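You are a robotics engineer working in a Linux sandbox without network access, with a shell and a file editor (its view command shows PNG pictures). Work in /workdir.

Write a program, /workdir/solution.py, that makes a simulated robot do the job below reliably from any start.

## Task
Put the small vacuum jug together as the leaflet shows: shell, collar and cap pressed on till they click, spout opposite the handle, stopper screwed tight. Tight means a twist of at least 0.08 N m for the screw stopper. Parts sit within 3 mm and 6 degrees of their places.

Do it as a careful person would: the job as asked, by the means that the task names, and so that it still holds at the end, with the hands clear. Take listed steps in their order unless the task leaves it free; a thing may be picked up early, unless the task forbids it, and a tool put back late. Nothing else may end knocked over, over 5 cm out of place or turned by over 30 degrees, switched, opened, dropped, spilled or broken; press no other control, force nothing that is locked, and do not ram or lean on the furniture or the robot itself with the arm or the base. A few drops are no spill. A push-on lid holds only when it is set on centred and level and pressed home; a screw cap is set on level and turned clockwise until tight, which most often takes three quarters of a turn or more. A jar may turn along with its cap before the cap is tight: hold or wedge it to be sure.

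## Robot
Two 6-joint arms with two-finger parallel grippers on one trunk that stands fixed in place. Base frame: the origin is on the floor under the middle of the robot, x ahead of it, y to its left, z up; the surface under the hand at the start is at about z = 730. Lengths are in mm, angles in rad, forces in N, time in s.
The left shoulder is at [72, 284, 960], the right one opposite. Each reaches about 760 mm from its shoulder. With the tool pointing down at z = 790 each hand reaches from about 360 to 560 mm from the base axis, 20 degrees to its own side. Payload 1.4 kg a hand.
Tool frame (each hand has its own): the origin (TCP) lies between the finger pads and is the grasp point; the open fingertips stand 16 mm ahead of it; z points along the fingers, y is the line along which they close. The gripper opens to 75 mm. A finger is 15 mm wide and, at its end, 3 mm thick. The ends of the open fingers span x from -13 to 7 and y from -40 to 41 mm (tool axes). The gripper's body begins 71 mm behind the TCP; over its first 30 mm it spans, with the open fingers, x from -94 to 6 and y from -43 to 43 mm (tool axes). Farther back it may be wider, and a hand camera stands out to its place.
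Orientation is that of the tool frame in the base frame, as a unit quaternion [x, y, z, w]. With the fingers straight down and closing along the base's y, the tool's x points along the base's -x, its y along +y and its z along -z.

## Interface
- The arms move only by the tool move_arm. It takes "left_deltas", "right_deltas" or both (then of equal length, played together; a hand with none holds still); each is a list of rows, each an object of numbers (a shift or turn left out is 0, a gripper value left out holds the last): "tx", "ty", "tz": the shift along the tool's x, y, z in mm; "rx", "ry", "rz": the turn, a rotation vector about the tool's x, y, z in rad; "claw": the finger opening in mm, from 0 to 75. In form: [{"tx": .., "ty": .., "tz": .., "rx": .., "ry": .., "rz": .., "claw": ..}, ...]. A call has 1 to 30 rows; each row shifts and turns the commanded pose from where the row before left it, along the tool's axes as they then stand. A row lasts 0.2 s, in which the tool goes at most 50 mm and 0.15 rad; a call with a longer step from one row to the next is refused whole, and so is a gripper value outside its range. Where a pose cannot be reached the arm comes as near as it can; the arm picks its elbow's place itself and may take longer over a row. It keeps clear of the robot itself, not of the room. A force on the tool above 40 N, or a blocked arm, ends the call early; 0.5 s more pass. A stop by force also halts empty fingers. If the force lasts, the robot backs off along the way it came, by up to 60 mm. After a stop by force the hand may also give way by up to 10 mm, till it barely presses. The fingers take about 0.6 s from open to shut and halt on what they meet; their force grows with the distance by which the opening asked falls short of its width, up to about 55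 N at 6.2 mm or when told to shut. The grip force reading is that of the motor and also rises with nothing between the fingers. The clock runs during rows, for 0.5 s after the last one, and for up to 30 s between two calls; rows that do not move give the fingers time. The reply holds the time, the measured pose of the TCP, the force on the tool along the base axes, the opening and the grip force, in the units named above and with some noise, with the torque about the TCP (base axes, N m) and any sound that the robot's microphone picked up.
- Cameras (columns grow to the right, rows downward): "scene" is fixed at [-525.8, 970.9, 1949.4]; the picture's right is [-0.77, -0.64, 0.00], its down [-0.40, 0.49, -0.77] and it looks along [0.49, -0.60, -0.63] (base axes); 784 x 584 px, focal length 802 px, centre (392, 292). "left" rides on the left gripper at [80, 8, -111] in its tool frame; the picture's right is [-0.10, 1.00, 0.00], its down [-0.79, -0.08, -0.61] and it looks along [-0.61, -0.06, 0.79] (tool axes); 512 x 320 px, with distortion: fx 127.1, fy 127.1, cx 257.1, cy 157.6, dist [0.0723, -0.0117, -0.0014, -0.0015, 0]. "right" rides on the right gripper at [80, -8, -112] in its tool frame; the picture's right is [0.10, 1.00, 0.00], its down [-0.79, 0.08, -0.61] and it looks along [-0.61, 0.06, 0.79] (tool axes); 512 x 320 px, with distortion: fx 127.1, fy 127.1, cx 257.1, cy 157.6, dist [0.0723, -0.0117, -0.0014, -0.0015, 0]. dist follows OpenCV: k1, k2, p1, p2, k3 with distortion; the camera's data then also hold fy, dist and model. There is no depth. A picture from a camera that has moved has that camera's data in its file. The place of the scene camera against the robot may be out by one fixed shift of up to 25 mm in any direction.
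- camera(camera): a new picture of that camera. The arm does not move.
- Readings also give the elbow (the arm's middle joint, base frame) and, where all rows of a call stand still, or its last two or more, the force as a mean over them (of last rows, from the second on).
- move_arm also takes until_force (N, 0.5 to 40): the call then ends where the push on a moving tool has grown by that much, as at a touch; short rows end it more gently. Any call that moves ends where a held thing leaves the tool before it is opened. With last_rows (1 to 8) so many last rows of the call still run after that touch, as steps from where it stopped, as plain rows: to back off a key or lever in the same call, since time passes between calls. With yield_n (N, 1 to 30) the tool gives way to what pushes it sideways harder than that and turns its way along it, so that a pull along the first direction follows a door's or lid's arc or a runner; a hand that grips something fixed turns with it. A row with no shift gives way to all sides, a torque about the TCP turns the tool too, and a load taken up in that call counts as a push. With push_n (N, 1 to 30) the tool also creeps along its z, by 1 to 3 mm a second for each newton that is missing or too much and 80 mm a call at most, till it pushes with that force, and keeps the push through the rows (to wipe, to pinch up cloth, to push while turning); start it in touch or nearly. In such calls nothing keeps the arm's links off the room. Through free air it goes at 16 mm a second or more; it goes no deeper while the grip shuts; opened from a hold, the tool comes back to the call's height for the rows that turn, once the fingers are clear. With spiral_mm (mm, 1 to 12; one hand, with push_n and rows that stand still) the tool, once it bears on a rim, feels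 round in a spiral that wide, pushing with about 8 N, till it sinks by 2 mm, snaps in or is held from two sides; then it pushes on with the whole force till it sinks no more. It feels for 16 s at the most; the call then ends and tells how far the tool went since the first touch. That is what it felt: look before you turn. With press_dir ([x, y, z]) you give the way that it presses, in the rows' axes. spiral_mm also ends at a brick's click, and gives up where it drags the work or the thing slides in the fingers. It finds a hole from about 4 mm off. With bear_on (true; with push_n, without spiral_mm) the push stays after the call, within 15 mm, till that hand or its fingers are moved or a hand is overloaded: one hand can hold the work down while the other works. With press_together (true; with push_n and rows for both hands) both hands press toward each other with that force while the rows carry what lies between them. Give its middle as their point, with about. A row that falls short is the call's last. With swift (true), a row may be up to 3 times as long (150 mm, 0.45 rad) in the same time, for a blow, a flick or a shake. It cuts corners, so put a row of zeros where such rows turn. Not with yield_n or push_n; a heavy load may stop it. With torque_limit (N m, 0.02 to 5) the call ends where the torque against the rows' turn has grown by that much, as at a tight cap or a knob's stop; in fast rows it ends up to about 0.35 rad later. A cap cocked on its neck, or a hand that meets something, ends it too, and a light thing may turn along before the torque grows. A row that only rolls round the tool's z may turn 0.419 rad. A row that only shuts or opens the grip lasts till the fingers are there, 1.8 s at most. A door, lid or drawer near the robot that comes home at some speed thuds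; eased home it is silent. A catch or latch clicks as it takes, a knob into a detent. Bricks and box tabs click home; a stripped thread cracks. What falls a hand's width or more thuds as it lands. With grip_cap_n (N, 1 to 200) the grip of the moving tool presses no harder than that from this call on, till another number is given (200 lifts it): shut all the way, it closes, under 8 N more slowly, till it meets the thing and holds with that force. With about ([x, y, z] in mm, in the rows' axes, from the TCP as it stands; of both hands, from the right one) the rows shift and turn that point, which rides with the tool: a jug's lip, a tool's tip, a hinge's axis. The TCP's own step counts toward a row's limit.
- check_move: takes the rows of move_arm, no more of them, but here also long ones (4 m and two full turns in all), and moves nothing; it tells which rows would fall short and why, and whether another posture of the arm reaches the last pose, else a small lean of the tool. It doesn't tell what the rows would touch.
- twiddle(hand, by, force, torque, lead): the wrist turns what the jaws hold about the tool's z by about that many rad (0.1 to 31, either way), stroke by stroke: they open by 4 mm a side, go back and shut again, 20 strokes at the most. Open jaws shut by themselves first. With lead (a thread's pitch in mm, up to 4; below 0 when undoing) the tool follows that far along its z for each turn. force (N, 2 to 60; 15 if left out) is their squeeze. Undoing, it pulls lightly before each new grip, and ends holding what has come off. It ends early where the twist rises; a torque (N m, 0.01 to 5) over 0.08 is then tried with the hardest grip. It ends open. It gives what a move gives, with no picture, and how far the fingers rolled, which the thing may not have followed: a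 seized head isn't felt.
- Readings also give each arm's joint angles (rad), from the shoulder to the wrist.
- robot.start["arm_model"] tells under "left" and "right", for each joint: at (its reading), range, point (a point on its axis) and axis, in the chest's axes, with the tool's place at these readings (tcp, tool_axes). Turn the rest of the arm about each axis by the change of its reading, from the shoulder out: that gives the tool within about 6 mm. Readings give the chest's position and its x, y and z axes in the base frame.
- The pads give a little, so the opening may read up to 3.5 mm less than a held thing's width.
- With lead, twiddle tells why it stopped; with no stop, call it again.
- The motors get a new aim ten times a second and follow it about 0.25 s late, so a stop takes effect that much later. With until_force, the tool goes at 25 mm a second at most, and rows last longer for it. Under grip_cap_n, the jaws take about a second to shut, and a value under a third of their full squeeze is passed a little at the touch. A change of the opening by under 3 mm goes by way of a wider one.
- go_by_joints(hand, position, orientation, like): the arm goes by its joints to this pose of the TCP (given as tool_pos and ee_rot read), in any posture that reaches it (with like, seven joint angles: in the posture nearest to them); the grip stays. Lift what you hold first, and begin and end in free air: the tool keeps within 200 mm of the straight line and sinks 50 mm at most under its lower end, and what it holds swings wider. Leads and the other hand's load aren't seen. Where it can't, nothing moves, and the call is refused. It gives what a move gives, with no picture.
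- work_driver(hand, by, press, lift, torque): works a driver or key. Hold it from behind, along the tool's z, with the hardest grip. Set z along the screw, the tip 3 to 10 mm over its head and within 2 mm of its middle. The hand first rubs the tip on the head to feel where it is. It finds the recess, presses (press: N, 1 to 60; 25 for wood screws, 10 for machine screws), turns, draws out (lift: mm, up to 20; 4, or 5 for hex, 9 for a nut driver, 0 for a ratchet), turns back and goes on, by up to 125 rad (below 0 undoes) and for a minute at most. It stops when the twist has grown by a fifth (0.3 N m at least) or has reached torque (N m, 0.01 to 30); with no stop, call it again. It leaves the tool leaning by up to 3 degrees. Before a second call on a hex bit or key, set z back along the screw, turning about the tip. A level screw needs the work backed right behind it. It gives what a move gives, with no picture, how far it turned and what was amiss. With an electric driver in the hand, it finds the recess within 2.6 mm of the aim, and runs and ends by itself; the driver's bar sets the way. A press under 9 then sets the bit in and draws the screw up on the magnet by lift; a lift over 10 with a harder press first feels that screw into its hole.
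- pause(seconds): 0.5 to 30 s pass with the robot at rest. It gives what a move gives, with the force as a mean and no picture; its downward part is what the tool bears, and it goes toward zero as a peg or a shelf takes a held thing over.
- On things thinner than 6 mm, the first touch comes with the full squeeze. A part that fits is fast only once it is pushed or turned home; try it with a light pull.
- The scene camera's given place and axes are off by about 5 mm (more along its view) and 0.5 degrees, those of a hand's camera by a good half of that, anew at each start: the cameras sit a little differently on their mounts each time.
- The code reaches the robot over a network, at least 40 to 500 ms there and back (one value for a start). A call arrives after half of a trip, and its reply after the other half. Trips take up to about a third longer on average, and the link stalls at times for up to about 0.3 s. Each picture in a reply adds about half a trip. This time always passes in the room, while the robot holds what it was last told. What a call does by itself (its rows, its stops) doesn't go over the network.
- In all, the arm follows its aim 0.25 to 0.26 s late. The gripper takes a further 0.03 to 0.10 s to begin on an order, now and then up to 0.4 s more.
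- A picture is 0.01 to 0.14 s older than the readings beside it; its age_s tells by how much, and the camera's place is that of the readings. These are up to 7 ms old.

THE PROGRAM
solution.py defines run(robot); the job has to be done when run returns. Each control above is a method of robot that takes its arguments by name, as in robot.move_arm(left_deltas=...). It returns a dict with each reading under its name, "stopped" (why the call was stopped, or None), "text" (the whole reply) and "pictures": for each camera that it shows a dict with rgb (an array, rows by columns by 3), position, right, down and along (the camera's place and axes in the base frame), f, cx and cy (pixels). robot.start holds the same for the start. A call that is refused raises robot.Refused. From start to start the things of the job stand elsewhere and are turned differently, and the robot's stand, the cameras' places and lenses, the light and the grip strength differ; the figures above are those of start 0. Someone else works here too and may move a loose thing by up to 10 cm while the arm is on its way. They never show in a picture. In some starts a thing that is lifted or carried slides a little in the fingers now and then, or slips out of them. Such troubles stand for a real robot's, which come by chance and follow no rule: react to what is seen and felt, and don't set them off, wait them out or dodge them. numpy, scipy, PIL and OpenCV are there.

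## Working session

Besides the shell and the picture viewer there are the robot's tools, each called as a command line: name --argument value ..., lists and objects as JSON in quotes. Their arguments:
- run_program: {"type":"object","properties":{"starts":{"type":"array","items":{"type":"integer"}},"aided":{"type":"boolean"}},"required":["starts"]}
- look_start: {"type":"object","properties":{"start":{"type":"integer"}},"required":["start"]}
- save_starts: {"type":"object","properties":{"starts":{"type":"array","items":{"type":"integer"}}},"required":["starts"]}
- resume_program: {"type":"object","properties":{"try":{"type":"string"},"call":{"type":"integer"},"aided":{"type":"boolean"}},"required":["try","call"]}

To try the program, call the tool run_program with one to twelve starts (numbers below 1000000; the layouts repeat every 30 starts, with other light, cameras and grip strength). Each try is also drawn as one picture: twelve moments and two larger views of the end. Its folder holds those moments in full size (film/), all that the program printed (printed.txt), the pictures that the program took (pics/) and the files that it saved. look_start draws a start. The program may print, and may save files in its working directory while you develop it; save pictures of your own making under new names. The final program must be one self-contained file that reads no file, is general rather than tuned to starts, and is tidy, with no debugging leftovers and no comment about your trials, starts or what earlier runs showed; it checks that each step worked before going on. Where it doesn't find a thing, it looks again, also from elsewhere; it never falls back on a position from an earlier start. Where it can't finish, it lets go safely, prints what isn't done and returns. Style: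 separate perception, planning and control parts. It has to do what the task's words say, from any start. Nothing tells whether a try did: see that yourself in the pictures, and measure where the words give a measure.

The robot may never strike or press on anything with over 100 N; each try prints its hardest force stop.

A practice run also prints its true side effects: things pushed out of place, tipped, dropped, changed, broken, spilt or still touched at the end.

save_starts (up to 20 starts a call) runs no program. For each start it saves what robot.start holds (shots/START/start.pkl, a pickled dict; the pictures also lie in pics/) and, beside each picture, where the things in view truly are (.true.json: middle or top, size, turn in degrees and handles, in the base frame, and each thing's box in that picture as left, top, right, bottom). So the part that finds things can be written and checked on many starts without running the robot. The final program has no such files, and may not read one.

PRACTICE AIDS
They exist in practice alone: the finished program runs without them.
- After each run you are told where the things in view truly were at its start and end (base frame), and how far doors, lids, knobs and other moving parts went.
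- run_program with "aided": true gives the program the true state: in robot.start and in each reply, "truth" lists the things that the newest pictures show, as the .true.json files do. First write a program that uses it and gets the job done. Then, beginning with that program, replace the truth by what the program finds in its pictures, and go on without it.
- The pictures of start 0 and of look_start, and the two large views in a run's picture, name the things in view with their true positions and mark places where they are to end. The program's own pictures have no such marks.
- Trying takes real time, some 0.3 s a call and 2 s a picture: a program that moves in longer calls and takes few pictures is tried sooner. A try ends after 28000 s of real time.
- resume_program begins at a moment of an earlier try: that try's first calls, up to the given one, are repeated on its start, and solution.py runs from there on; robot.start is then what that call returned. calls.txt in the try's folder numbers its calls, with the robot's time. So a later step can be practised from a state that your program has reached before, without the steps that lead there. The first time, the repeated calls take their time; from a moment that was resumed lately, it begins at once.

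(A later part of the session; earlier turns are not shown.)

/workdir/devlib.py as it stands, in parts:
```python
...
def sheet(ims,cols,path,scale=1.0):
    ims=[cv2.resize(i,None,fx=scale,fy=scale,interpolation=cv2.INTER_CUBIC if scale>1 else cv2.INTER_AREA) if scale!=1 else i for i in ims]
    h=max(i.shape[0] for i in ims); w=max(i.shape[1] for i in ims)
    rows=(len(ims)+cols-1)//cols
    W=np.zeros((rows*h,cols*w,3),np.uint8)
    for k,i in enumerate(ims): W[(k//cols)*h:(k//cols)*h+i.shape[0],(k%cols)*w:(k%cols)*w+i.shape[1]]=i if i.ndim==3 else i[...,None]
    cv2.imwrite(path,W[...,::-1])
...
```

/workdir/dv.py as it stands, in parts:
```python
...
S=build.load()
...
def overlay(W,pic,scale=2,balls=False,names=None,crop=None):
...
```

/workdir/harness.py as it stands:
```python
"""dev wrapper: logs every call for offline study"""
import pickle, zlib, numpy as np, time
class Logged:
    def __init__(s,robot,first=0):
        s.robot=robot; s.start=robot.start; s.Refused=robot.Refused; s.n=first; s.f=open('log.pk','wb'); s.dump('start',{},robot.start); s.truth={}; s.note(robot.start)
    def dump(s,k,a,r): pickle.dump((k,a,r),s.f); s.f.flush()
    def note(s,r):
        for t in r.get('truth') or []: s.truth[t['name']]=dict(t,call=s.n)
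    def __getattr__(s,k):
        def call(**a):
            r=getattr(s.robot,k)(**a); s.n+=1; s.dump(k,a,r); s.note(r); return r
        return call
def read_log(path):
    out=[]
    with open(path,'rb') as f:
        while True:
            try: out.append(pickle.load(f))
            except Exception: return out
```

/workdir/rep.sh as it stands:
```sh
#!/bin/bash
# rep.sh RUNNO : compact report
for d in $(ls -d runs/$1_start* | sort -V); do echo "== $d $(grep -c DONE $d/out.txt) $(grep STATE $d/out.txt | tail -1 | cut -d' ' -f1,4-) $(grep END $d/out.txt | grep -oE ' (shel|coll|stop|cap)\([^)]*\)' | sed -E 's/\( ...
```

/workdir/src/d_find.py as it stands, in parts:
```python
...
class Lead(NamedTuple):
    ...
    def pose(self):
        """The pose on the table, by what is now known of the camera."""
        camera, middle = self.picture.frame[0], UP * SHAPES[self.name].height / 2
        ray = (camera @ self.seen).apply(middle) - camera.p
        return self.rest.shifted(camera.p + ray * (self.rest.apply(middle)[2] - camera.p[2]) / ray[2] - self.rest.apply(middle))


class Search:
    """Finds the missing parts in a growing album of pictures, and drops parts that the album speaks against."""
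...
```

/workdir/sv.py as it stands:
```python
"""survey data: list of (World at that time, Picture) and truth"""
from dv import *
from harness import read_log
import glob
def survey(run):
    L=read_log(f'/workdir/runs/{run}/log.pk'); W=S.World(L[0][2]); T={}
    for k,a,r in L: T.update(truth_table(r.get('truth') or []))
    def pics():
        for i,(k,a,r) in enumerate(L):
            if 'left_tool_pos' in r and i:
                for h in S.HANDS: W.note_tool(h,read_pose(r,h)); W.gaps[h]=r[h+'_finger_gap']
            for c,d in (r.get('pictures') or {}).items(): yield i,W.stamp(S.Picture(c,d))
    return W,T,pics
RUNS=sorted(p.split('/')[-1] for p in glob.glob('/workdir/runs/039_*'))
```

run_program --starts '[96,103,104,106,107,108,109,110,111,112]' --aided true

```text
start 96: the program ran to its end; ended at 679 s after 318 calls; force stops 0; side effects: none; picture: runs/040_start96/film.png
truly, at the start (base frame, mm): jug foot middle [609.0, -18.0, 741.0], turned 102.0 degrees; buffer ring middle [635.0, 248.0, 738.0], turned -25.0 degrees; silvered liner middle [516.0, 263.0, 805.0], turned 19.0 degrees; sealing ring middle [367.0, -83.0, 735.0], turned 72.0 degrees; tea infuser middle [460.0, -336.0, 770.0], turned -90.0 degrees; steel shell middle [482.0, 413.0, 804.0], turned 175.0 degrees; pouring collar middle [387.0, 181.0, 750.0], turned -158.0 degrees; screw stopper middle [740.0, -96.0, 743.0], turned 158.0 degrees; steel cap middle [460.0, -245.0, 737.0], turned -5.0 degrees
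truly, at the end (base frame, mm): jug foot middle [395.0, 39.0, 741.0], turned 118.0 degrees; tea infuser middle [395.0, 39.0, 890.0], turned -46.0 degrees; steel shell middle [414.0, 27.0, 816.0], turned 148.0 degrees; pouring collar middle [387.0, 44.0, 897.0], turned 149.0 degrees; screw stopper middle [740.0, -96.0, 743.0], turned 158.0 degrees; steel cap middle [460.0, -245.0, 737.0], turned -5.0 degrees; leaflet middle [836.0, 192.0, 863.0], turned -88.0 degrees
stopper: no arm can bring the stopper to its place
stopper: no arm can bring the stopper to its place
stopper: no arm can bring the stopper to its place
stopper: no arm can bring the stopper to its place
stopper: no arm can bring the stopper to its place
stopper: no arm can bring the stopper to its place

start 103: the program ran to its end; ended at 116 s after 38 calls; force stops 0; side effects: none; picture: runs/040_start103/film.png
truly, at the start (base frame, mm): jug foot middle [449.0, 149.0, 741.0], turned -117.0 degrees; buffer ring middle [288.0, 234.0, 738.0], turned 65.0 degrees; silvered liner middle [594.0, 307.0, 805.0], turned -160.0 degrees; sealing ring middle [608.0, -232.0, 735.0], turned -179.0 degrees; tea infuser middle [317.0, 128.0, 770.0], turned 3.0 degrees; steel shell middle [425.0, 341.0, 804.0], turned 73.0 degrees; pouring collar middle [436.0, -62.0, 750.0], turned -134.0 degrees; screw stopper middle [488.0, -295.0, 743.0], turned -139.0 degrees; steel cap middle [354.0, -284.0, 737.0], turned 85.0 degrees
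truly, at the end (base frame, mm): jug foot middle [449.0, 149.0, 741.0], turned -117.0 degrees; buffer ring middle [288.0, 234.0, 738.0], turned 65.0 degrees; silvered liner middle [594.0, 307.0, 805.0], turned -160.0 degrees; sealing ring middle [608.0, -232.0, 735.0], turned -179.0 degrees; tea infuser middle [317.0, 128.0, 770.0], turned 3.0 degrees; steel shell middle [425.0, 341.0, 804.0], turned 73.0 degrees; pouring collar middle [436.0, -62.0, 750.0], turned -134.0 degrees; screw stopper middle [488.0, -295.0, 743.0], turned -139.0 degrees; steel cap middle [354.0, -284.0, 737.0], turned 85.0 degrees

start 104: the program ran to its end; ended at 1273 s after 501 calls; force stops 0; side effects: none; picture: runs/040_start104/film.png
truly, at the start (base frame, mm): jug foot middle [477.0, 4.0, 741.0], turned 86.0 degrees; buffer ring middle [352.0, 194.0, 738.0], turned 19.0 degrees; silvered liner middle [633.0, -7.0, 805.0], turned 74.0 degrees; sealing ring middle [390.0, -290.0, 735.0], turned -56.0 degrees; tea infuser middle [464.0, -344.0, 770.0], turned -179.0 degrees; steel shell middle [550.0, 169.0, 804.0], turned -83.0 degrees; pouring collar middle [536.0, -187.0, 750.0], turned 61.0 degrees; screw stopper middle [427.0, -111.0, 743.0], turned 74.0 degrees; steel cap middle [728.0, -327.0, 737.0], turned 91.0 degrees
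truly, at the end (base frame, mm): jug foot middle [473.0, 9.0, 741.0], turned 77.0 degrees; steel shell middle [475.0, 31.0, 816.0], turned -96.0 degrees; pouring collar middle [472.0, 1.0, 897.0], turned -96.0 degrees; screw stopper middle [473.0, 9.0, 923.0], turned -112.0 degrees; steel cap middle [473.0, 9.0, 934.0], turned 125.0 degrees
infuser: the infuser is not where it should be

start 106: the program ran to its end; ended at 802 s after 372 calls; force stops 0; side effects: none; picture: runs/040_start106/film.png
truly, at the start (base frame, mm): jug foot middle [357.0, 55.0, 741.0], turned 158.0 degrees; buffer ring middle [234.0, 101.0, 738.0], turned -158.0 degrees; silvered liner middle [565.0, 338.0, 805.0], turned -164.0 degrees; sealing ring middle [354.0, 190.0, 735.0], turned -30.0 degrees; tea infuser middle [508.0, 152.0, 770.0], turned 140.0 degrees; steel shell middle [364.0, 407.0, 804.0], turned 170.0 degrees; pouring collar middle [423.0, -209.0, 750.0], turned -28.0 degrees; screw stopper middle [240.0, 17.0, 743.0], turned 171.0 degrees; steel cap middle [548.0, -73.0, 737.0], turned -5.0 degrees
truly, at the end (base frame, mm): jug foot middle [357.0, 55.0, 741.0], turned 158.0 degrees; tea infuser middle [358.0, 55.0, 890.0], turned 120.0 degrees; steel shell middle [346.0, 36.0, 816.0], turned 60.0 degrees; pouring collar middle [362.0, 62.0, 897.0], turned 55.0 degrees; screw stopper middle [240.0, 17.0, 743.0], turned 171.0 degrees; steel cap middle [548.0, -73.0, 737.0], turned -5.0 degrees
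buffer: the buffer does not sit in its place
stopper: no free way for the right arm
stopper: no free way for the right arm
stopper: the fingers do not hold the stopper
stopper: no free way for the left arm
stopper: the fingers do not hold the stopper
stopper: the fingers do not hold the stopper

start 107: the program ran to its end; ended at 911 s after 419 calls; force stops 0; side effects: none; picture: runs/040_start107/film.png
truly, at the start (base frame, mm): jug foot middle [378.0, 50.0, 741.0], turned 75.0 degrees; buffer ring middle [313.0, -68.0, 738.0], turned 69.0 degrees; silvered liner middle [557.0, 173.0, 805.0], turned -64.0 degrees; sealing ring middle [500.0, -139.0, 735.0], turned -28.0 degrees; tea infuser middle [464.0, -215.0, 770.0], turned -99.0 degrees; steel shell middle [427.0, 382.0, 804.0], turned 10.0 degrees; pouring collar middle [350.0, -206.0, 750.0], turned 24.0 degrees; screw stopper middle [536.0, 66.0, 743.0], turned -127.0 degrees; steel cap middle [345.0, -339.0, 737.0], turned -126.0 degrees
truly, at the end (base frame, mm): jug foot middle [378.0, 50.0, 741.0], turned 73.0 degrees; steel shell middle [357.0, 45.0, 816.0], turned 15.0 degrees; pouring collar middle [386.0, 53.0, 897.0], turned 19.0 degrees; screw stopper middle [378.0, 50.0, 923.0], turned 40.0 degrees; steel cap middle [378.0, 50.0, 934.0], turned -61.0 degrees

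start 108: the program ran to its end; ended at 1357 s after 586 calls; force stops 0; side effects: none; picture: runs/040_start108/film.png
truly, at the start (base frame, mm): jug foot middle [521.0, 191.0, 741.0], turned 145.0 degrees; buffer ring middle [393.0, 152.0, 738.0], turned 111.0 degrees; silvered liner middle [530.0, -3.0, 805.0], turned -108.0 degrees; sealing ring middle [651.0, -61.0, 735.0], turned 128.0 degrees; tea infuser middle [506.0, -260.0, 770.0], turned -38.0 degrees; steel shell middle [463.0, 400.0, 804.0], turned 108.0 degrees; pouring collar middle [332.0, 6.0, 750.0], turned 97.0 degrees; screw stopper middle [610.0, -328.0, 743.0], turned 45.0 degrees; steel cap middle [463.0, -134.0, 737.0], turned 74.0 degrees
truly, at the end (base frame, mm): jug foot middle [521.0, 185.0, 741.0], turned 84.0 degrees; steel shell middle [505.0, 170.0, 816.0], turned 43.0 degrees; pouring collar middle [527.0, 191.0, 897.0], turned 41.0 degrees; screw stopper middle [521.0, 185.0, 923.0], turned -125.0 degrees; steel cap middle [521.0, 185.0, 934.0], turned 102.0 degrees
stopper: the stopper is not where it should be

start 109: the program ran to its end; ended at 1148 s after 529 calls; force stops 0; side effects: none; picture: runs/040_start109/film.png
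truly, at the start (base frame, mm): jug foot middle [443.0, 251.0, 741.0], turned 103.0 degrees; buffer ring middle [549.0, 113.0, 738.0], turned 154.0 degrees; silvered liner middle [308.0, 159.0, 805.0], turned -110.0 degrees; sealing ring middle [359.0, -164.0, 735.0], turned -82.0 degrees; tea infuser middle [625.0, -118.0, 770.0], turned 68.0 degrees; steel shell middle [584.0, 470.0, 804.0], turned -22.0 degrees; pouring collar middle [469.0, -5.0, 750.0], turned 172.0 degrees; screw stopper middle [366.0, -2.0, 743.0], turned 82.0 degrees; steel cap middle [463.0, -252.0, 737.0], turned -139.0 degrees
truly, at the end (base frame, mm): jug foot middle [441.0, 258.0, 741.0], turned 21.0 degrees; steel shell middle [461.0, 250.0, 816.0], turned 159.0 degrees; pouring collar middle [433.0, 262.0, 897.0], turned 157.0 degrees; screw stopper middle [441.0, 258.0, 923.0], turned -150.0 degrees; steel cap middle [441.0, 258.0, 934.0], turned -48.0 degrees
infuser: stopped in row 9 (right hand): the held thing left the tool; the commanded pose is now the measured one

start 110: the program ran to its end; ended at 1066 s after 417 calls; force stops 0; side effects: none; picture: runs/040_start110/film.png
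truly, at the start (base frame, mm): jug foot middle [364.0, 128.0, 741.0], turned 83.0 degrees; buffer ring middle [527.0, 93.0, 738.0], turned -100.0 degrees; silvered liner middle [339.0, 268.0, 805.0], turned 52.0 degrees; sealing ring middle [338.0, -173.0, 735.0], turned 110.0 degrees; tea infuser middle [480.0, -92.0, 770.0], turned -28.0 degrees; steel shell middle [429.0, 451.0, 804.0], turned -28.0 degrees; pouring collar middle [567.0, -39.0, 750.0], turned -75.0 degrees; screw stopper middle [400.0, -6.0, 743.0], turned -83.0 degrees; steel cap middle [581.0, -204.0, 737.0], turned 7.0 degrees; leaflet middle [771.0, 191.0, 863.0], turned -91.0 degrees
truly, at the end (base frame, mm): jug foot middle [363.0, 129.0, 741.0], turned 79.0 degrees; steel shell middle [358.0, 151.0, 816.0], turned -79.0 degrees; pouring collar middle [364.0, 120.0, 897.0], turned -81.0 degrees; screw stopper middle [363.0, 129.0, 923.0], turned 90.0 degrees; steel cap middle [363.0, 129.0, 934.0], turned 48.0 degrees

start 111: the program ran to its end; ended at 470 s after 235 calls; force stops 0; side effects: none; picture: runs/040_start111/film.png
truly, at the start (base frame, mm): jug foot middle [353.0, 71.0, 741.0], turned 51.0 degrees; buffer ring middle [357.0, 328.0, 738.0], turned -50.0 degrees; silvered liner middle [370.0, 210.0, 805.0], turned 83.0 degrees; sealing ring middle [219.0, 338.0, 735.0], turned 154.0 degrees; tea infuser middle [484.0, 219.0, 770.0], turned -125.0 degrees; steel shell middle [481.0, 558.0, 804.0], turned -135.0 degrees; pouring collar middle [502.0, 39.0, 750.0], turned -20.0 degrees; screw stopper middle [331.0, -61.0, 743.0], turned 6.0 degrees; steel cap middle [396.0, -274.0, 737.0], turned 175.0 degrees; leaflet middle [678.0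, 119.0, 863.0], turned -86.0 degrees
truly, at the end (base frame, mm): jug foot middle [353.0, 71.0, 741.0], turned 51.0 degrees; silvered liner middle [352.0, 72.0, 821.0], turned 67.0 degrees; sealing ring middle [219.0, 338.0, 735.0], turned 154.0 degrees; tea infuser middle [484.0, 219.0, 770.0], turned -125.0 degrees; steel shell middle [344.0, 50.0, 816.0], turned 67.0 degrees; pouring collar middle [502.0, 39.0, 750.0], turned -20.0 degrees; screw stopper middle [331.0, -61.0, 743.0], turned 6.0 degrees; steel cap middle [396.0, -274.0, 737.0], turned 175.0 degrees
seal: no free way for the left arm
seal: no free way for the left arm
seal: no free way for the left arm
seal: no free way for the left arm
seal: no free way for the left arm
seal: no free way for the left arm

start 112: the program ran to its end; ended at 177 s after 96 calls; force stops 0; side effects: none; picture: runs/040_start112/film.png
truly, at the start (base frame, mm): jug foot middle [656.0, -193.0, 741.0], turned 100.0 degrees; buffer ring middle [638.0, -24.0, 738.0], turned -18.0 degrees; silvered liner middle [528.0, 64.0, 805.0], turned 133.0 degrees; sealing ring middle [425.0, -1.0, 735.0], turned 103.0 degrees; tea infuser middle [530.0, -363.0, 770.0], turned 51.0 degrees; steel shell middle [481.0, 395.0, 804.0], turned 178.0 degrees; pouring collar middle [521.0, -73.0, 750.0], turned -50.0 degrees; screw stopper middle [391.0, -200.0, 743.0], turned 52.0 degrees; steel cap middle [422.0, -301.0, 737.0], turned -174.0 degrees
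truly, at the end (base frame, mm): jug foot middle [660.0, -124.0, 742.0], turned 96.0 degrees; buffer ring middle [638.0, -24.0, 738.0], turned -18.0 degrees; silvered liner middle [528.0, 64.0, 805.0], turned 133.0 degrees; sealing ring middle [425.0, -1.0, 735.0], turned 103.0 degrees; tea infuser middle [530.0, -363.0, 770.0], turned 51.0 degrees; steel shell middle [481.0, 395.0, 804.0], turned 178.0 degrees; pouring collar middle [521.0, -73.0, 750.0], turned -50.0 degrees; screw stopper middle [391.0, -200.0, 743.0], turned 52.0 degrees; steel cap middle [422.0, -301.0, 737.0], turned -174.0 degrees; leaflet middle [844.0, 33.0, 863.0], turned -94.0 degrees
buffer: the foot is not where it should be
buffer: stopped in row 7 (right hand): the held thing left the tool; the commanded pose is now the measured one
buffer: stopped in row 5 (right hand): the held thing left the tool; the commanded pose is now the measured one
buffer: stopped in row 1 (right hand): the held thing left the tool; the commanded pose is now the measured one
buffer: the foot is not where it should be
buffer: the foot is not where it should be
```

```bash
cd /workdir; ./rep.sh 040 130 | awk '!s[substr($0,index($0," "))]++'; tail -12 runs/040_start103/out.txt | cut -c1-220; grep -n "" runs/040_start112/out.txt | sed -n '18,200p' | grep -vE "look scene|park/travel|STATE" | cut -c1-210 | head -60
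```

```text
== runs/040_start96 6 [318] t=807 cpu=78 rss=357  
[262] trouble no arm can bring the stopper to its place  stop(740,-96 z730-757 y158 t0)
[273] #recovered foo:3 buf:4 lin:4 she:3 sea:3 col:3 inf:2 sto:4 cap:4
[284] #recovered foo:3 buf:4 lin:4 she:3 sea:3 col:3 inf:2 sto:5 cap:4
[317] #recovered foo:3 buf:4 lin:4 she:3 sea:3 col:3 inf:3 sto:5 cap:4
[318] TROUBLE gave up on the stopper  stop(740,-96 z730-757 y158 t0)
[318] STATE trouble t=807 cpu=78 rss=357
== runs/040_start103 0 [38] t=156 cpu=39 rss=493  
[38] TROUBLE cannot find the liner 
[38] STATE trouble t=156 cpu=39 rss=493
== runs/040_start104 8 [458] t=1274 cpu=77 rss=333  shel z742-890 y-96 t0 coll z876-917 y-96 t0 stop z909-936 y-112 t0 cap z926-941 y125 t0 turned 551
[253] trouble the infuser is not where it should be  infu(448,-276 z730-810 y-177 t0)
[262] #recovered foo:15 buf:16 lin:16 she:15 sea:16 col:15 inf:17 sto:16 cap:20
== runs/040_start106 6 [372] t=881 cpu=81 rss=333  
[50] trouble the buffer does not sit in its place  buff(356,56 z741-762 y-142 t4)
[58] #recovered foo:6 buf:8 lin:6 she:8 sea:7 col:7 inf:6 sto:7 cap:6
[256] trouble no free way for the right arm  stop(240,17 z730-757 y171 t0)
[265] #recovered foo:6 buf:8 lin:7 she:6 sea:8 col:6 inf:7 sto:7 cap:6
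[302] trouble the fingers do not hold the stopper  stop(240,17 z730-757 y171 t0)
[310] #recovered foo:7 buf:8 lin:7 she:7 sea:8 col:7 inf:7 sto:7 cap:6
[316] trouble no free way for the left arm  stop(240,17 z730-757 y171 t0)
[372] TROUBLE gave up on the stopper  stop(240,17 z730-757 y171 t0)
[372] STATE trouble t=881 cpu=81 rss=333
== runs/040_start107 8 [382] t=1006 cpu=79 rss=333  shel z742-890 y15 t0 coll z876-917 y19 t0 stop z909-936 y40 t0 cap z926-941 y-61 t0 turned 545
== runs/040_start108 9 [536] t=1449 cpu=99 rss=357  shel z742-890 y43 t0 coll z876-917 y41 t0 stop z909-936 y-125 t0 cap z926-941 y102 t0 turned 606
[491] trouble the stopper is not where it should be  stop(527,177 z909-936 y-81 t0)
[500] #recovered foo:14 buf:1 lin:2 she:15 sea:1 col:14 inf:14 sto:13 cap:4
== runs/040_start109 8 [468] t=1183 cpu=75 rss=333  shel z742-890 y159 t0 coll z876-917 y157 t0 stop z909-936 y-150 t0 cap z926-941 y-48 t0 turned 625
[241] trouble stopped in row 9 (right hand): the held thing left the tool; the commanded pose is now the measured one  infu(570,-3
[250] #recovered foo:8 buf:9 lin:9 she:9 sea:8 col:8 inf:7 sto:9 cap:10
== runs/040_start110 8 [383] t=1163 cpu=69 rss=355  shel z742-890 y-79 t0 coll z876-917 y-81 t0 stop z909-936 y90 t0 cap z926-941 y48 t0 turned 546
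== runs/040_start111 3 [235] t=608 cpu=56 rss=355  
[165] trouble no free way for the left arm  seal(219,338 z730-740 y154 t0)
[173] #recovered foo:3 buf:2 lin:2 she:3 sea:4 col:3 inf:4 sto:4 cap:2
[187] #recovered foo:3 buf:2 lin:2 she:3 sea:4 col:3 inf:4 sto:3 cap:2
[215] #recovered foo:3 buf:2 lin:2 she:3 sea:4 col:3 inf:4 sto:4 cap:3
[235] TROUBLE gave up on the seal  seal(219,338 z730-740 y154 t0)
[235] STATE trouble t=608 cpu=56 rss=355
== runs/040_start112 0 [96] t=220 cpu=37 rss=335  
[20] trouble the foot is not where it should be  buff(638,-24 z730-746 y-18 t0)
[25] #recovered foo:4 buf:4 lin:2 she:4 sea:2 col:2 inf:4 sto:2 cap:2
[42] trouble stopped in row 7 (right hand): the held thing left the tool; the commanded pose is now the measured one  buff(638,-24
[49] #recovered foo:1 buf:2 lin:1 she:3 sea:1 col:1 inf:3 sto:1 cap:1
[61] trouble stopped in row 5 (right hand): the held thing left the tool; the commanded pose is now the measured one  buff(638,-24
[67] #recovered foo:3 buf:2 lin:1 she:3 sea:1 col:1 inf:3 sto:1 cap:2
[77] trouble stopped in row 1 (right hand): the held thing left the tool; the commanded pose is now the measured one  buff(638,-24
[83] #recovered foo:22 buf:2 lin:1 she:3 sea:1 col:1 inf:3 sto:1 cap:2
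[92] #recovered foo:16 buf:2 lin:1 she:3 sea:1 col:1 inf:3 sto:0 cap:2
[96] TROUBLE gave up on the buffer  foot(660,-124 z730-753 y96 t0)
[96] STATE trouble t=220 cpu=37 rss=335
[29] outlooks/<genexpr>/travel r [288.9 -276.7 956.3] F [2.5 -1.8 1.1] gap 75.1  
[30]   look right foot 0.42/1.0  
[31] outlooks/<genexpr>/travel r [339.6 -324.7 933.5] F [-0.3 0.2 1.8] gap 75.1  
[32]   look right foot 0.00/0.3  
[33] outlooks/<genexpr>/travel r [393.9 -375.4 953.4] F [5.1 0.8 1.8] gap 75.1  
[34]   look right foot 0.00/1.0  
[35] outlooks/<genexpr>/travel r [315.4 -335.3 937.5] F [4.9 -0.5 1.2] gap 75.1  
[36]   look right foot 0.46/1.0  
[37] outlooks/<genexpr>/travel r [325.4 -313.3 933.5] F [-4.6 -0.1 -1.8] gap 75.1  
[38]   look right foot 0.43/1.0  
[38] TROUBLE cannot find the liner 
[38] STATE trouble t=156 cpu=39 rss=493
18:[9]   look left foot 0.82/1.0  
19:[9]   look left   
21:[9]   look left   
22:[9]   look left   
23:[9]   look left   
25:[9]   look left   
26:[9]   look left   
28:[9]   look left   
29:[9]   look left   
30:[9]   look left   
32:[11] outlooks/<genexpr>/travel r [339.7 -402.6 963.7] F [-0.6 -0.5 1.4] gap 75.1  
33:[12]   look right foot 0.79/1.0  
34:[13] outlooks/<genexpr>/travel r [418.5 -203.0 966.1] F [-6.3 -1.1 -3.2] gap 75.1  
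35:[14]   look right foot 0.88/1.0  
36:[15] outlooks/<genexpr>/travel r [273.5 -53.8 962.9] F [2.5 3.8 2.4] gap 75.1  
37:[16]   look right foot 0.84/1.0  
38:[16] #found foo:3 buf:3 lin:2 she:3 sea:2 col:2 inf:4 sto:2 cap:3
40:[17] MOVE foot right pitch 45 az 14 [659.7 -193.3 729.9] -> [443.3 210.5 730.0]
41:[18] take/grip/fingers r [275.1 -47.6 964.4] F [2.8 3.5 1.6] gap 75.1  
42:[19] grip/go/travel r [657.5 -195.7 790.9] F [-7.1 -1.4 1.8] gap 75.1  
43:[20]   look right foot 0.00/1.0 coll 0.00/0.1  | true [649.0 -139.0] z730-753 t0 err [10.6 -54.2 -0.6]
44:[20] trouble the foot is not where it should be  buff(638,-24 z730-746 y-18 t0)
46:[21] recover/free_hands/relax l [276.4 481.5 1095.9] F [-0.4 -0.2 -0.1] gap 75.1  
47:[22] recover/free_hands/fingers l [276.4 481.5 1095.9] F [-0.5 -0.4 -0.2] gap 75.1  
48:[23] recover/free_hands/relax r [660.2 -194.9 790.7] F [-1.4 0.7 -0.2] gap 75.1  
49:[24] recover/free_hands/fingers r [660.2 -194.9 790.7] F [-0.6 0.9 -0.1] gap 75.1  
50:[25]   look right foot 0.00/1.0  | true [648.0 -133.0] z730-753 t0 err [11.6 -60.2 0.4]
51:[25]   look right foot 0.75/1.0  | true [648.0 -133.0] z730-753 t0 err [4.3 1.0 0.5]
52:[25]   look right   | true [648.0 -133.0] z730-753 t0 err [4.3 1.1 0.5]
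53:[25] #recovered foo:4 buf:4 lin:2 she:4 sea:2 col:2 inf:4 sto:2 cap:2
55:[26] MOVE foot right pitch 45 az 14 [651.7 -132.9 730.0] -> [443.2 210.5 730.0]
56:[27] take/grip/fingers r [659.7 -195.7 790.4] F [0.1 -0.2 0.4] gap 75.1  
57:[28] grip/go/travel r [650.0 -130.1 793.1] F [-8.8 -2.0 2.0] gap 75.1  
58:[29]   look right foot 0.64/1.0  | true [648.0 -133.0] z730-753 t0 err [2.4 -0.5 0.5]
59:[30] take/grip/line r [648.3 -134.3 761.4] F [0.6 0.4 2.7] gap 75.1  
60:[31] grip/settle/sway r [649.0 -134.5 757.5] F [-0.5 0.2 0.5] gap 75.1  
61:[32]   look right line 0.00/0.2 foot 0.69/0.9  | true [648.0 -133.0] z730-753 t0 err [2.8 -0.5 -0.5]
62:[33] grip/settle/sway r [648.8 -134.0 753.1] F [-2.3 0.3 0.1] gap 75.1  
63:[34] grip/settle/sway r [653.6 -132.8 757.5] F [1.0 0.3 -0.6] gap 75.1  
64:[35] grip/settle/sway r [651.6 -133.3 752.3] F [1.1 1.0 0.0] gap 74.8  
65:[36] grip/settle/sway r [649.8 -133.1 752.8] F [-1.2 -0.6 -1.1] gap 75.1  
66:[37] grip/settle/sway r [650.1 -134.0 753.9] F [1.1 -0.4 -0.2] gap 75.1  
67:[38] take/grip/fingers r [650.0 -134.1 753.7] F [-1.4 -0.1 -0.2] gap 62.3  
68:[39] step/place_foot/take r [642.7 -136.4 770.5] F [-0.3 0.1 -5.3] gap 62.3  
69:[40]   look right foot 0.63/0.9  pinch[-3.0 -0.9 23.5] | true [644.0 -135.0] z743-770 t2 err [1.7 -0.1 0.5]
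70:[41] put_down/go/travel r [659.8 -131.0 890.6] F [-0.6 -0.3 1.4] gap 38.9 STOP stopped in row 7 (right hand): the held thing left the tool; the commanded pose is now the measured one 
71:[42] go/travel/take_over r [661.0 -130.4 890.3] F [4.9 1.3 1.2] gap 14.8  
72:[42] trouble stopped in row 7 (right hand): the held thing left the tool; the commanded pose is now the measured one  buff(638,-24 z730-746 y-18 t0)
74:[43] recover/free_hands/relax l [276.2 481.6 1096.0] F [0.4 -0.1 0.3] gap 75.1  
75:[44] recover/free_hands/fingers l [276.2 481.6 1096.0] F [0.5 0.5 -0.3] gap 75.1  
76:[45] recover/free_hands/relax r [660.9 -130.3 890.2] F [-0.7 0.4 -0.5] gap 0.0  
77:[46] recover/free_hands/fingers r [661.0 -130.1 890.5] F [-0.2 0.0 0.0] gap 74.8  
78:[47]   look right line 0.00/0.2  
79:[47]   look right   
80:[48]   look left   
83:[49]   look right foot 0.62/0.4  | true [622.0 -135.0] z730-753 t0 err [1.6 0.7 0.5]
84:[49]   look left   | true [622.0 -135.0] z730-753 t0 err [1.6 0.7 0.5]
85:[49] #found foo:1 buf:2 lin:1 she:3 sea:1 col:1 inf:3 sto:1 cap:1
86:[49] #recovered foo:1 buf:2 lin:1 she:3 sea:1 col:1 inf:3 sto:1 cap:1
88:[50] MOVE foot right pitch 45 az 15 [623.6 -134.5 730.0] -> [441.8 210.3 730.0]
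```

```bash
cd /workdir; grep -h "#stroke" runs/040_start10[89]/out.txt runs/040_start107/out.txt | cut -c1-330; cat > t29.py <<'E'
from sv import *
import sys
W,T,pics=survey(sys.argv[1]); s=S.Search(W); ims=[]
for k,(i,p) in enumerate(pics()):
    if i:
        before=set(W.parent); s.add(p)
        print(i,p.camera,'+',set(W.parent)-before,'-',before-set(W.parent),' '.join('%s:%d'%(n[:3],np.linalg.norm((W.pose(n).p-T[n][0])[:2])) for n in W.parent))
        ims.append(overlay(W,p,1))
        if len(ims)==int(sys.argv[2]): break
sheet([ims[0]]+[cv2.resize(i,(784,490)) for i in ims[1:]],2,'v/a.png')
E
rm v/a.png; OMP_NUM_THREADS=1 python t29.py 040_start103 4
```

```text
[398] #stroke turned 140 14 16 12 9 11 9 10 16 13 18 20 14 False  shel(525,172 z742-890 y101 t0) coll(519,202 z876-917 y99 t0) stop(521,193 z914-941 y-24 t0)
[423] #stroke turned 279 12 10 9 7 11 7 14 14 16 15 18 14 False  shel(526,171 z742-890 y99 t0) coll(521,202 z876-917 y97 t0) stop(522,193 z912-939 y-162 t0)
[447] #stroke turned 420 14 10 11 7 7 9 13 11 21 13 16 16 9 False  shel(526,170 z742-890 y96 t0) coll(523,201 z876-917 y94 t0) stop(524,192 z911-938 y59 t0)
[486] #stroke turned 560 11 14 9 7 8 7 13 10 12 14 12 12 16 7 11 14 18 16 17 13 16 9 13 14 8 14 False  shel(521,156 z742-890 y72 t0) coll(530,185 z876-917 y70 t0) stop(527,177 z909-936 y-81 t0)
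[532] #stroke turned 606 18 11 16 16 17 15 15 17 14 26 14 22 17 23 25 21 13 33 True  shel(505,170 z742-890 y43 t0) coll(527,191 z876-917 y41 t0) stop(521,185 z909-936 y-125 t0)
[350] #stroke turned 159 13 10 7 10 9 8 6 9 11 6 8 10 11 9 False  shel(453,271 z742-890 y-121 t0) coll(437,244 z876-917 y-122 t0) stop(441,251 z913-940 y-48 t0)
[373] #stroke turned 320 11 9 7 10 6 8 6 7 8 8 12 7 4 8 False  shel(452,271 z742-890 y-122 t0) coll(436,244 z876-917 y-123 t0) stop(441,252 z912-939 y152 t0)
[399] #stroke turned 480 12 10 10 9 6 9 9 3 7 6 6 8 6 7 False  shel(461,251 z742-890 y160 t0) coll(432,261 z876-917 y159 t0) stop(440,258 z911-938 y-8 t0)
[464] #stroke turned 625 5 8 12 3 8 6 10 9 6 6 7 9 12 9 6 7 9 10 5 10 10 8 5 7 12 9 8 8 7 9 5 10 12 17 15 16 19 14 19 17 21 18 21 22 21 23 19 21 20 23 19 25 20 22 30 True  shel(461,250 z742-890 y159 t0) coll(433,262 z876-917 y157 t0) stop(441,258 z909-936 y-150 t0)
[299] #stroke turned 159 6 9 12 15 8 8 9 9 6 9 4 6 6 7 False  shel(357,43 z742-890 y18 t0) coll(387,53 z876-917 y21 t0) stop(378,50 z913-940 y63 t0)
[322] #stroke turned 320 8 5 3 12 8 4 5 8 4 6 10 9 6 6 False  shel(357,43 z742-890 y17 t0) coll(387,53 z876-917 y21 t0) stop(378,50 z912-939 y-97 t0)
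[344] #stroke turned 480 8 9 5 5 9 6 7 5 6 5 10 12 7 8 False  shel(357,43 z742-890 y17 t0) coll(387,53 z876-917 y21 t0) stop(378,50 z910-937 y103 t0)
[378] #stroke turned 545 13 5 7 7 11 13 11 11 13 16 18 17 20 19 22 20 20 21 24 19 21 23 17 24 37 True  shel(357,45 z742-890 y15 t0) coll(386,53 z876-917 y19 t0) stop(378,50 z909-936 y40 t0)
3 scene + {'seal', 'stopper', 'collar', 'infuser', 'cap'} - set() col:13 cap:12 inf:12 sto:13 sea:13
5 left + {'foot'} - set() col:13 cap:12 inf:12 sto:13 sea:13 foo:53
7 left + set() - set() col:16 cap:13 inf:14 sto:15 sea:16 foo:29
9 left + set() - set() col:19 cap:13 inf:20 sto:14 sea:16 foo:30
```

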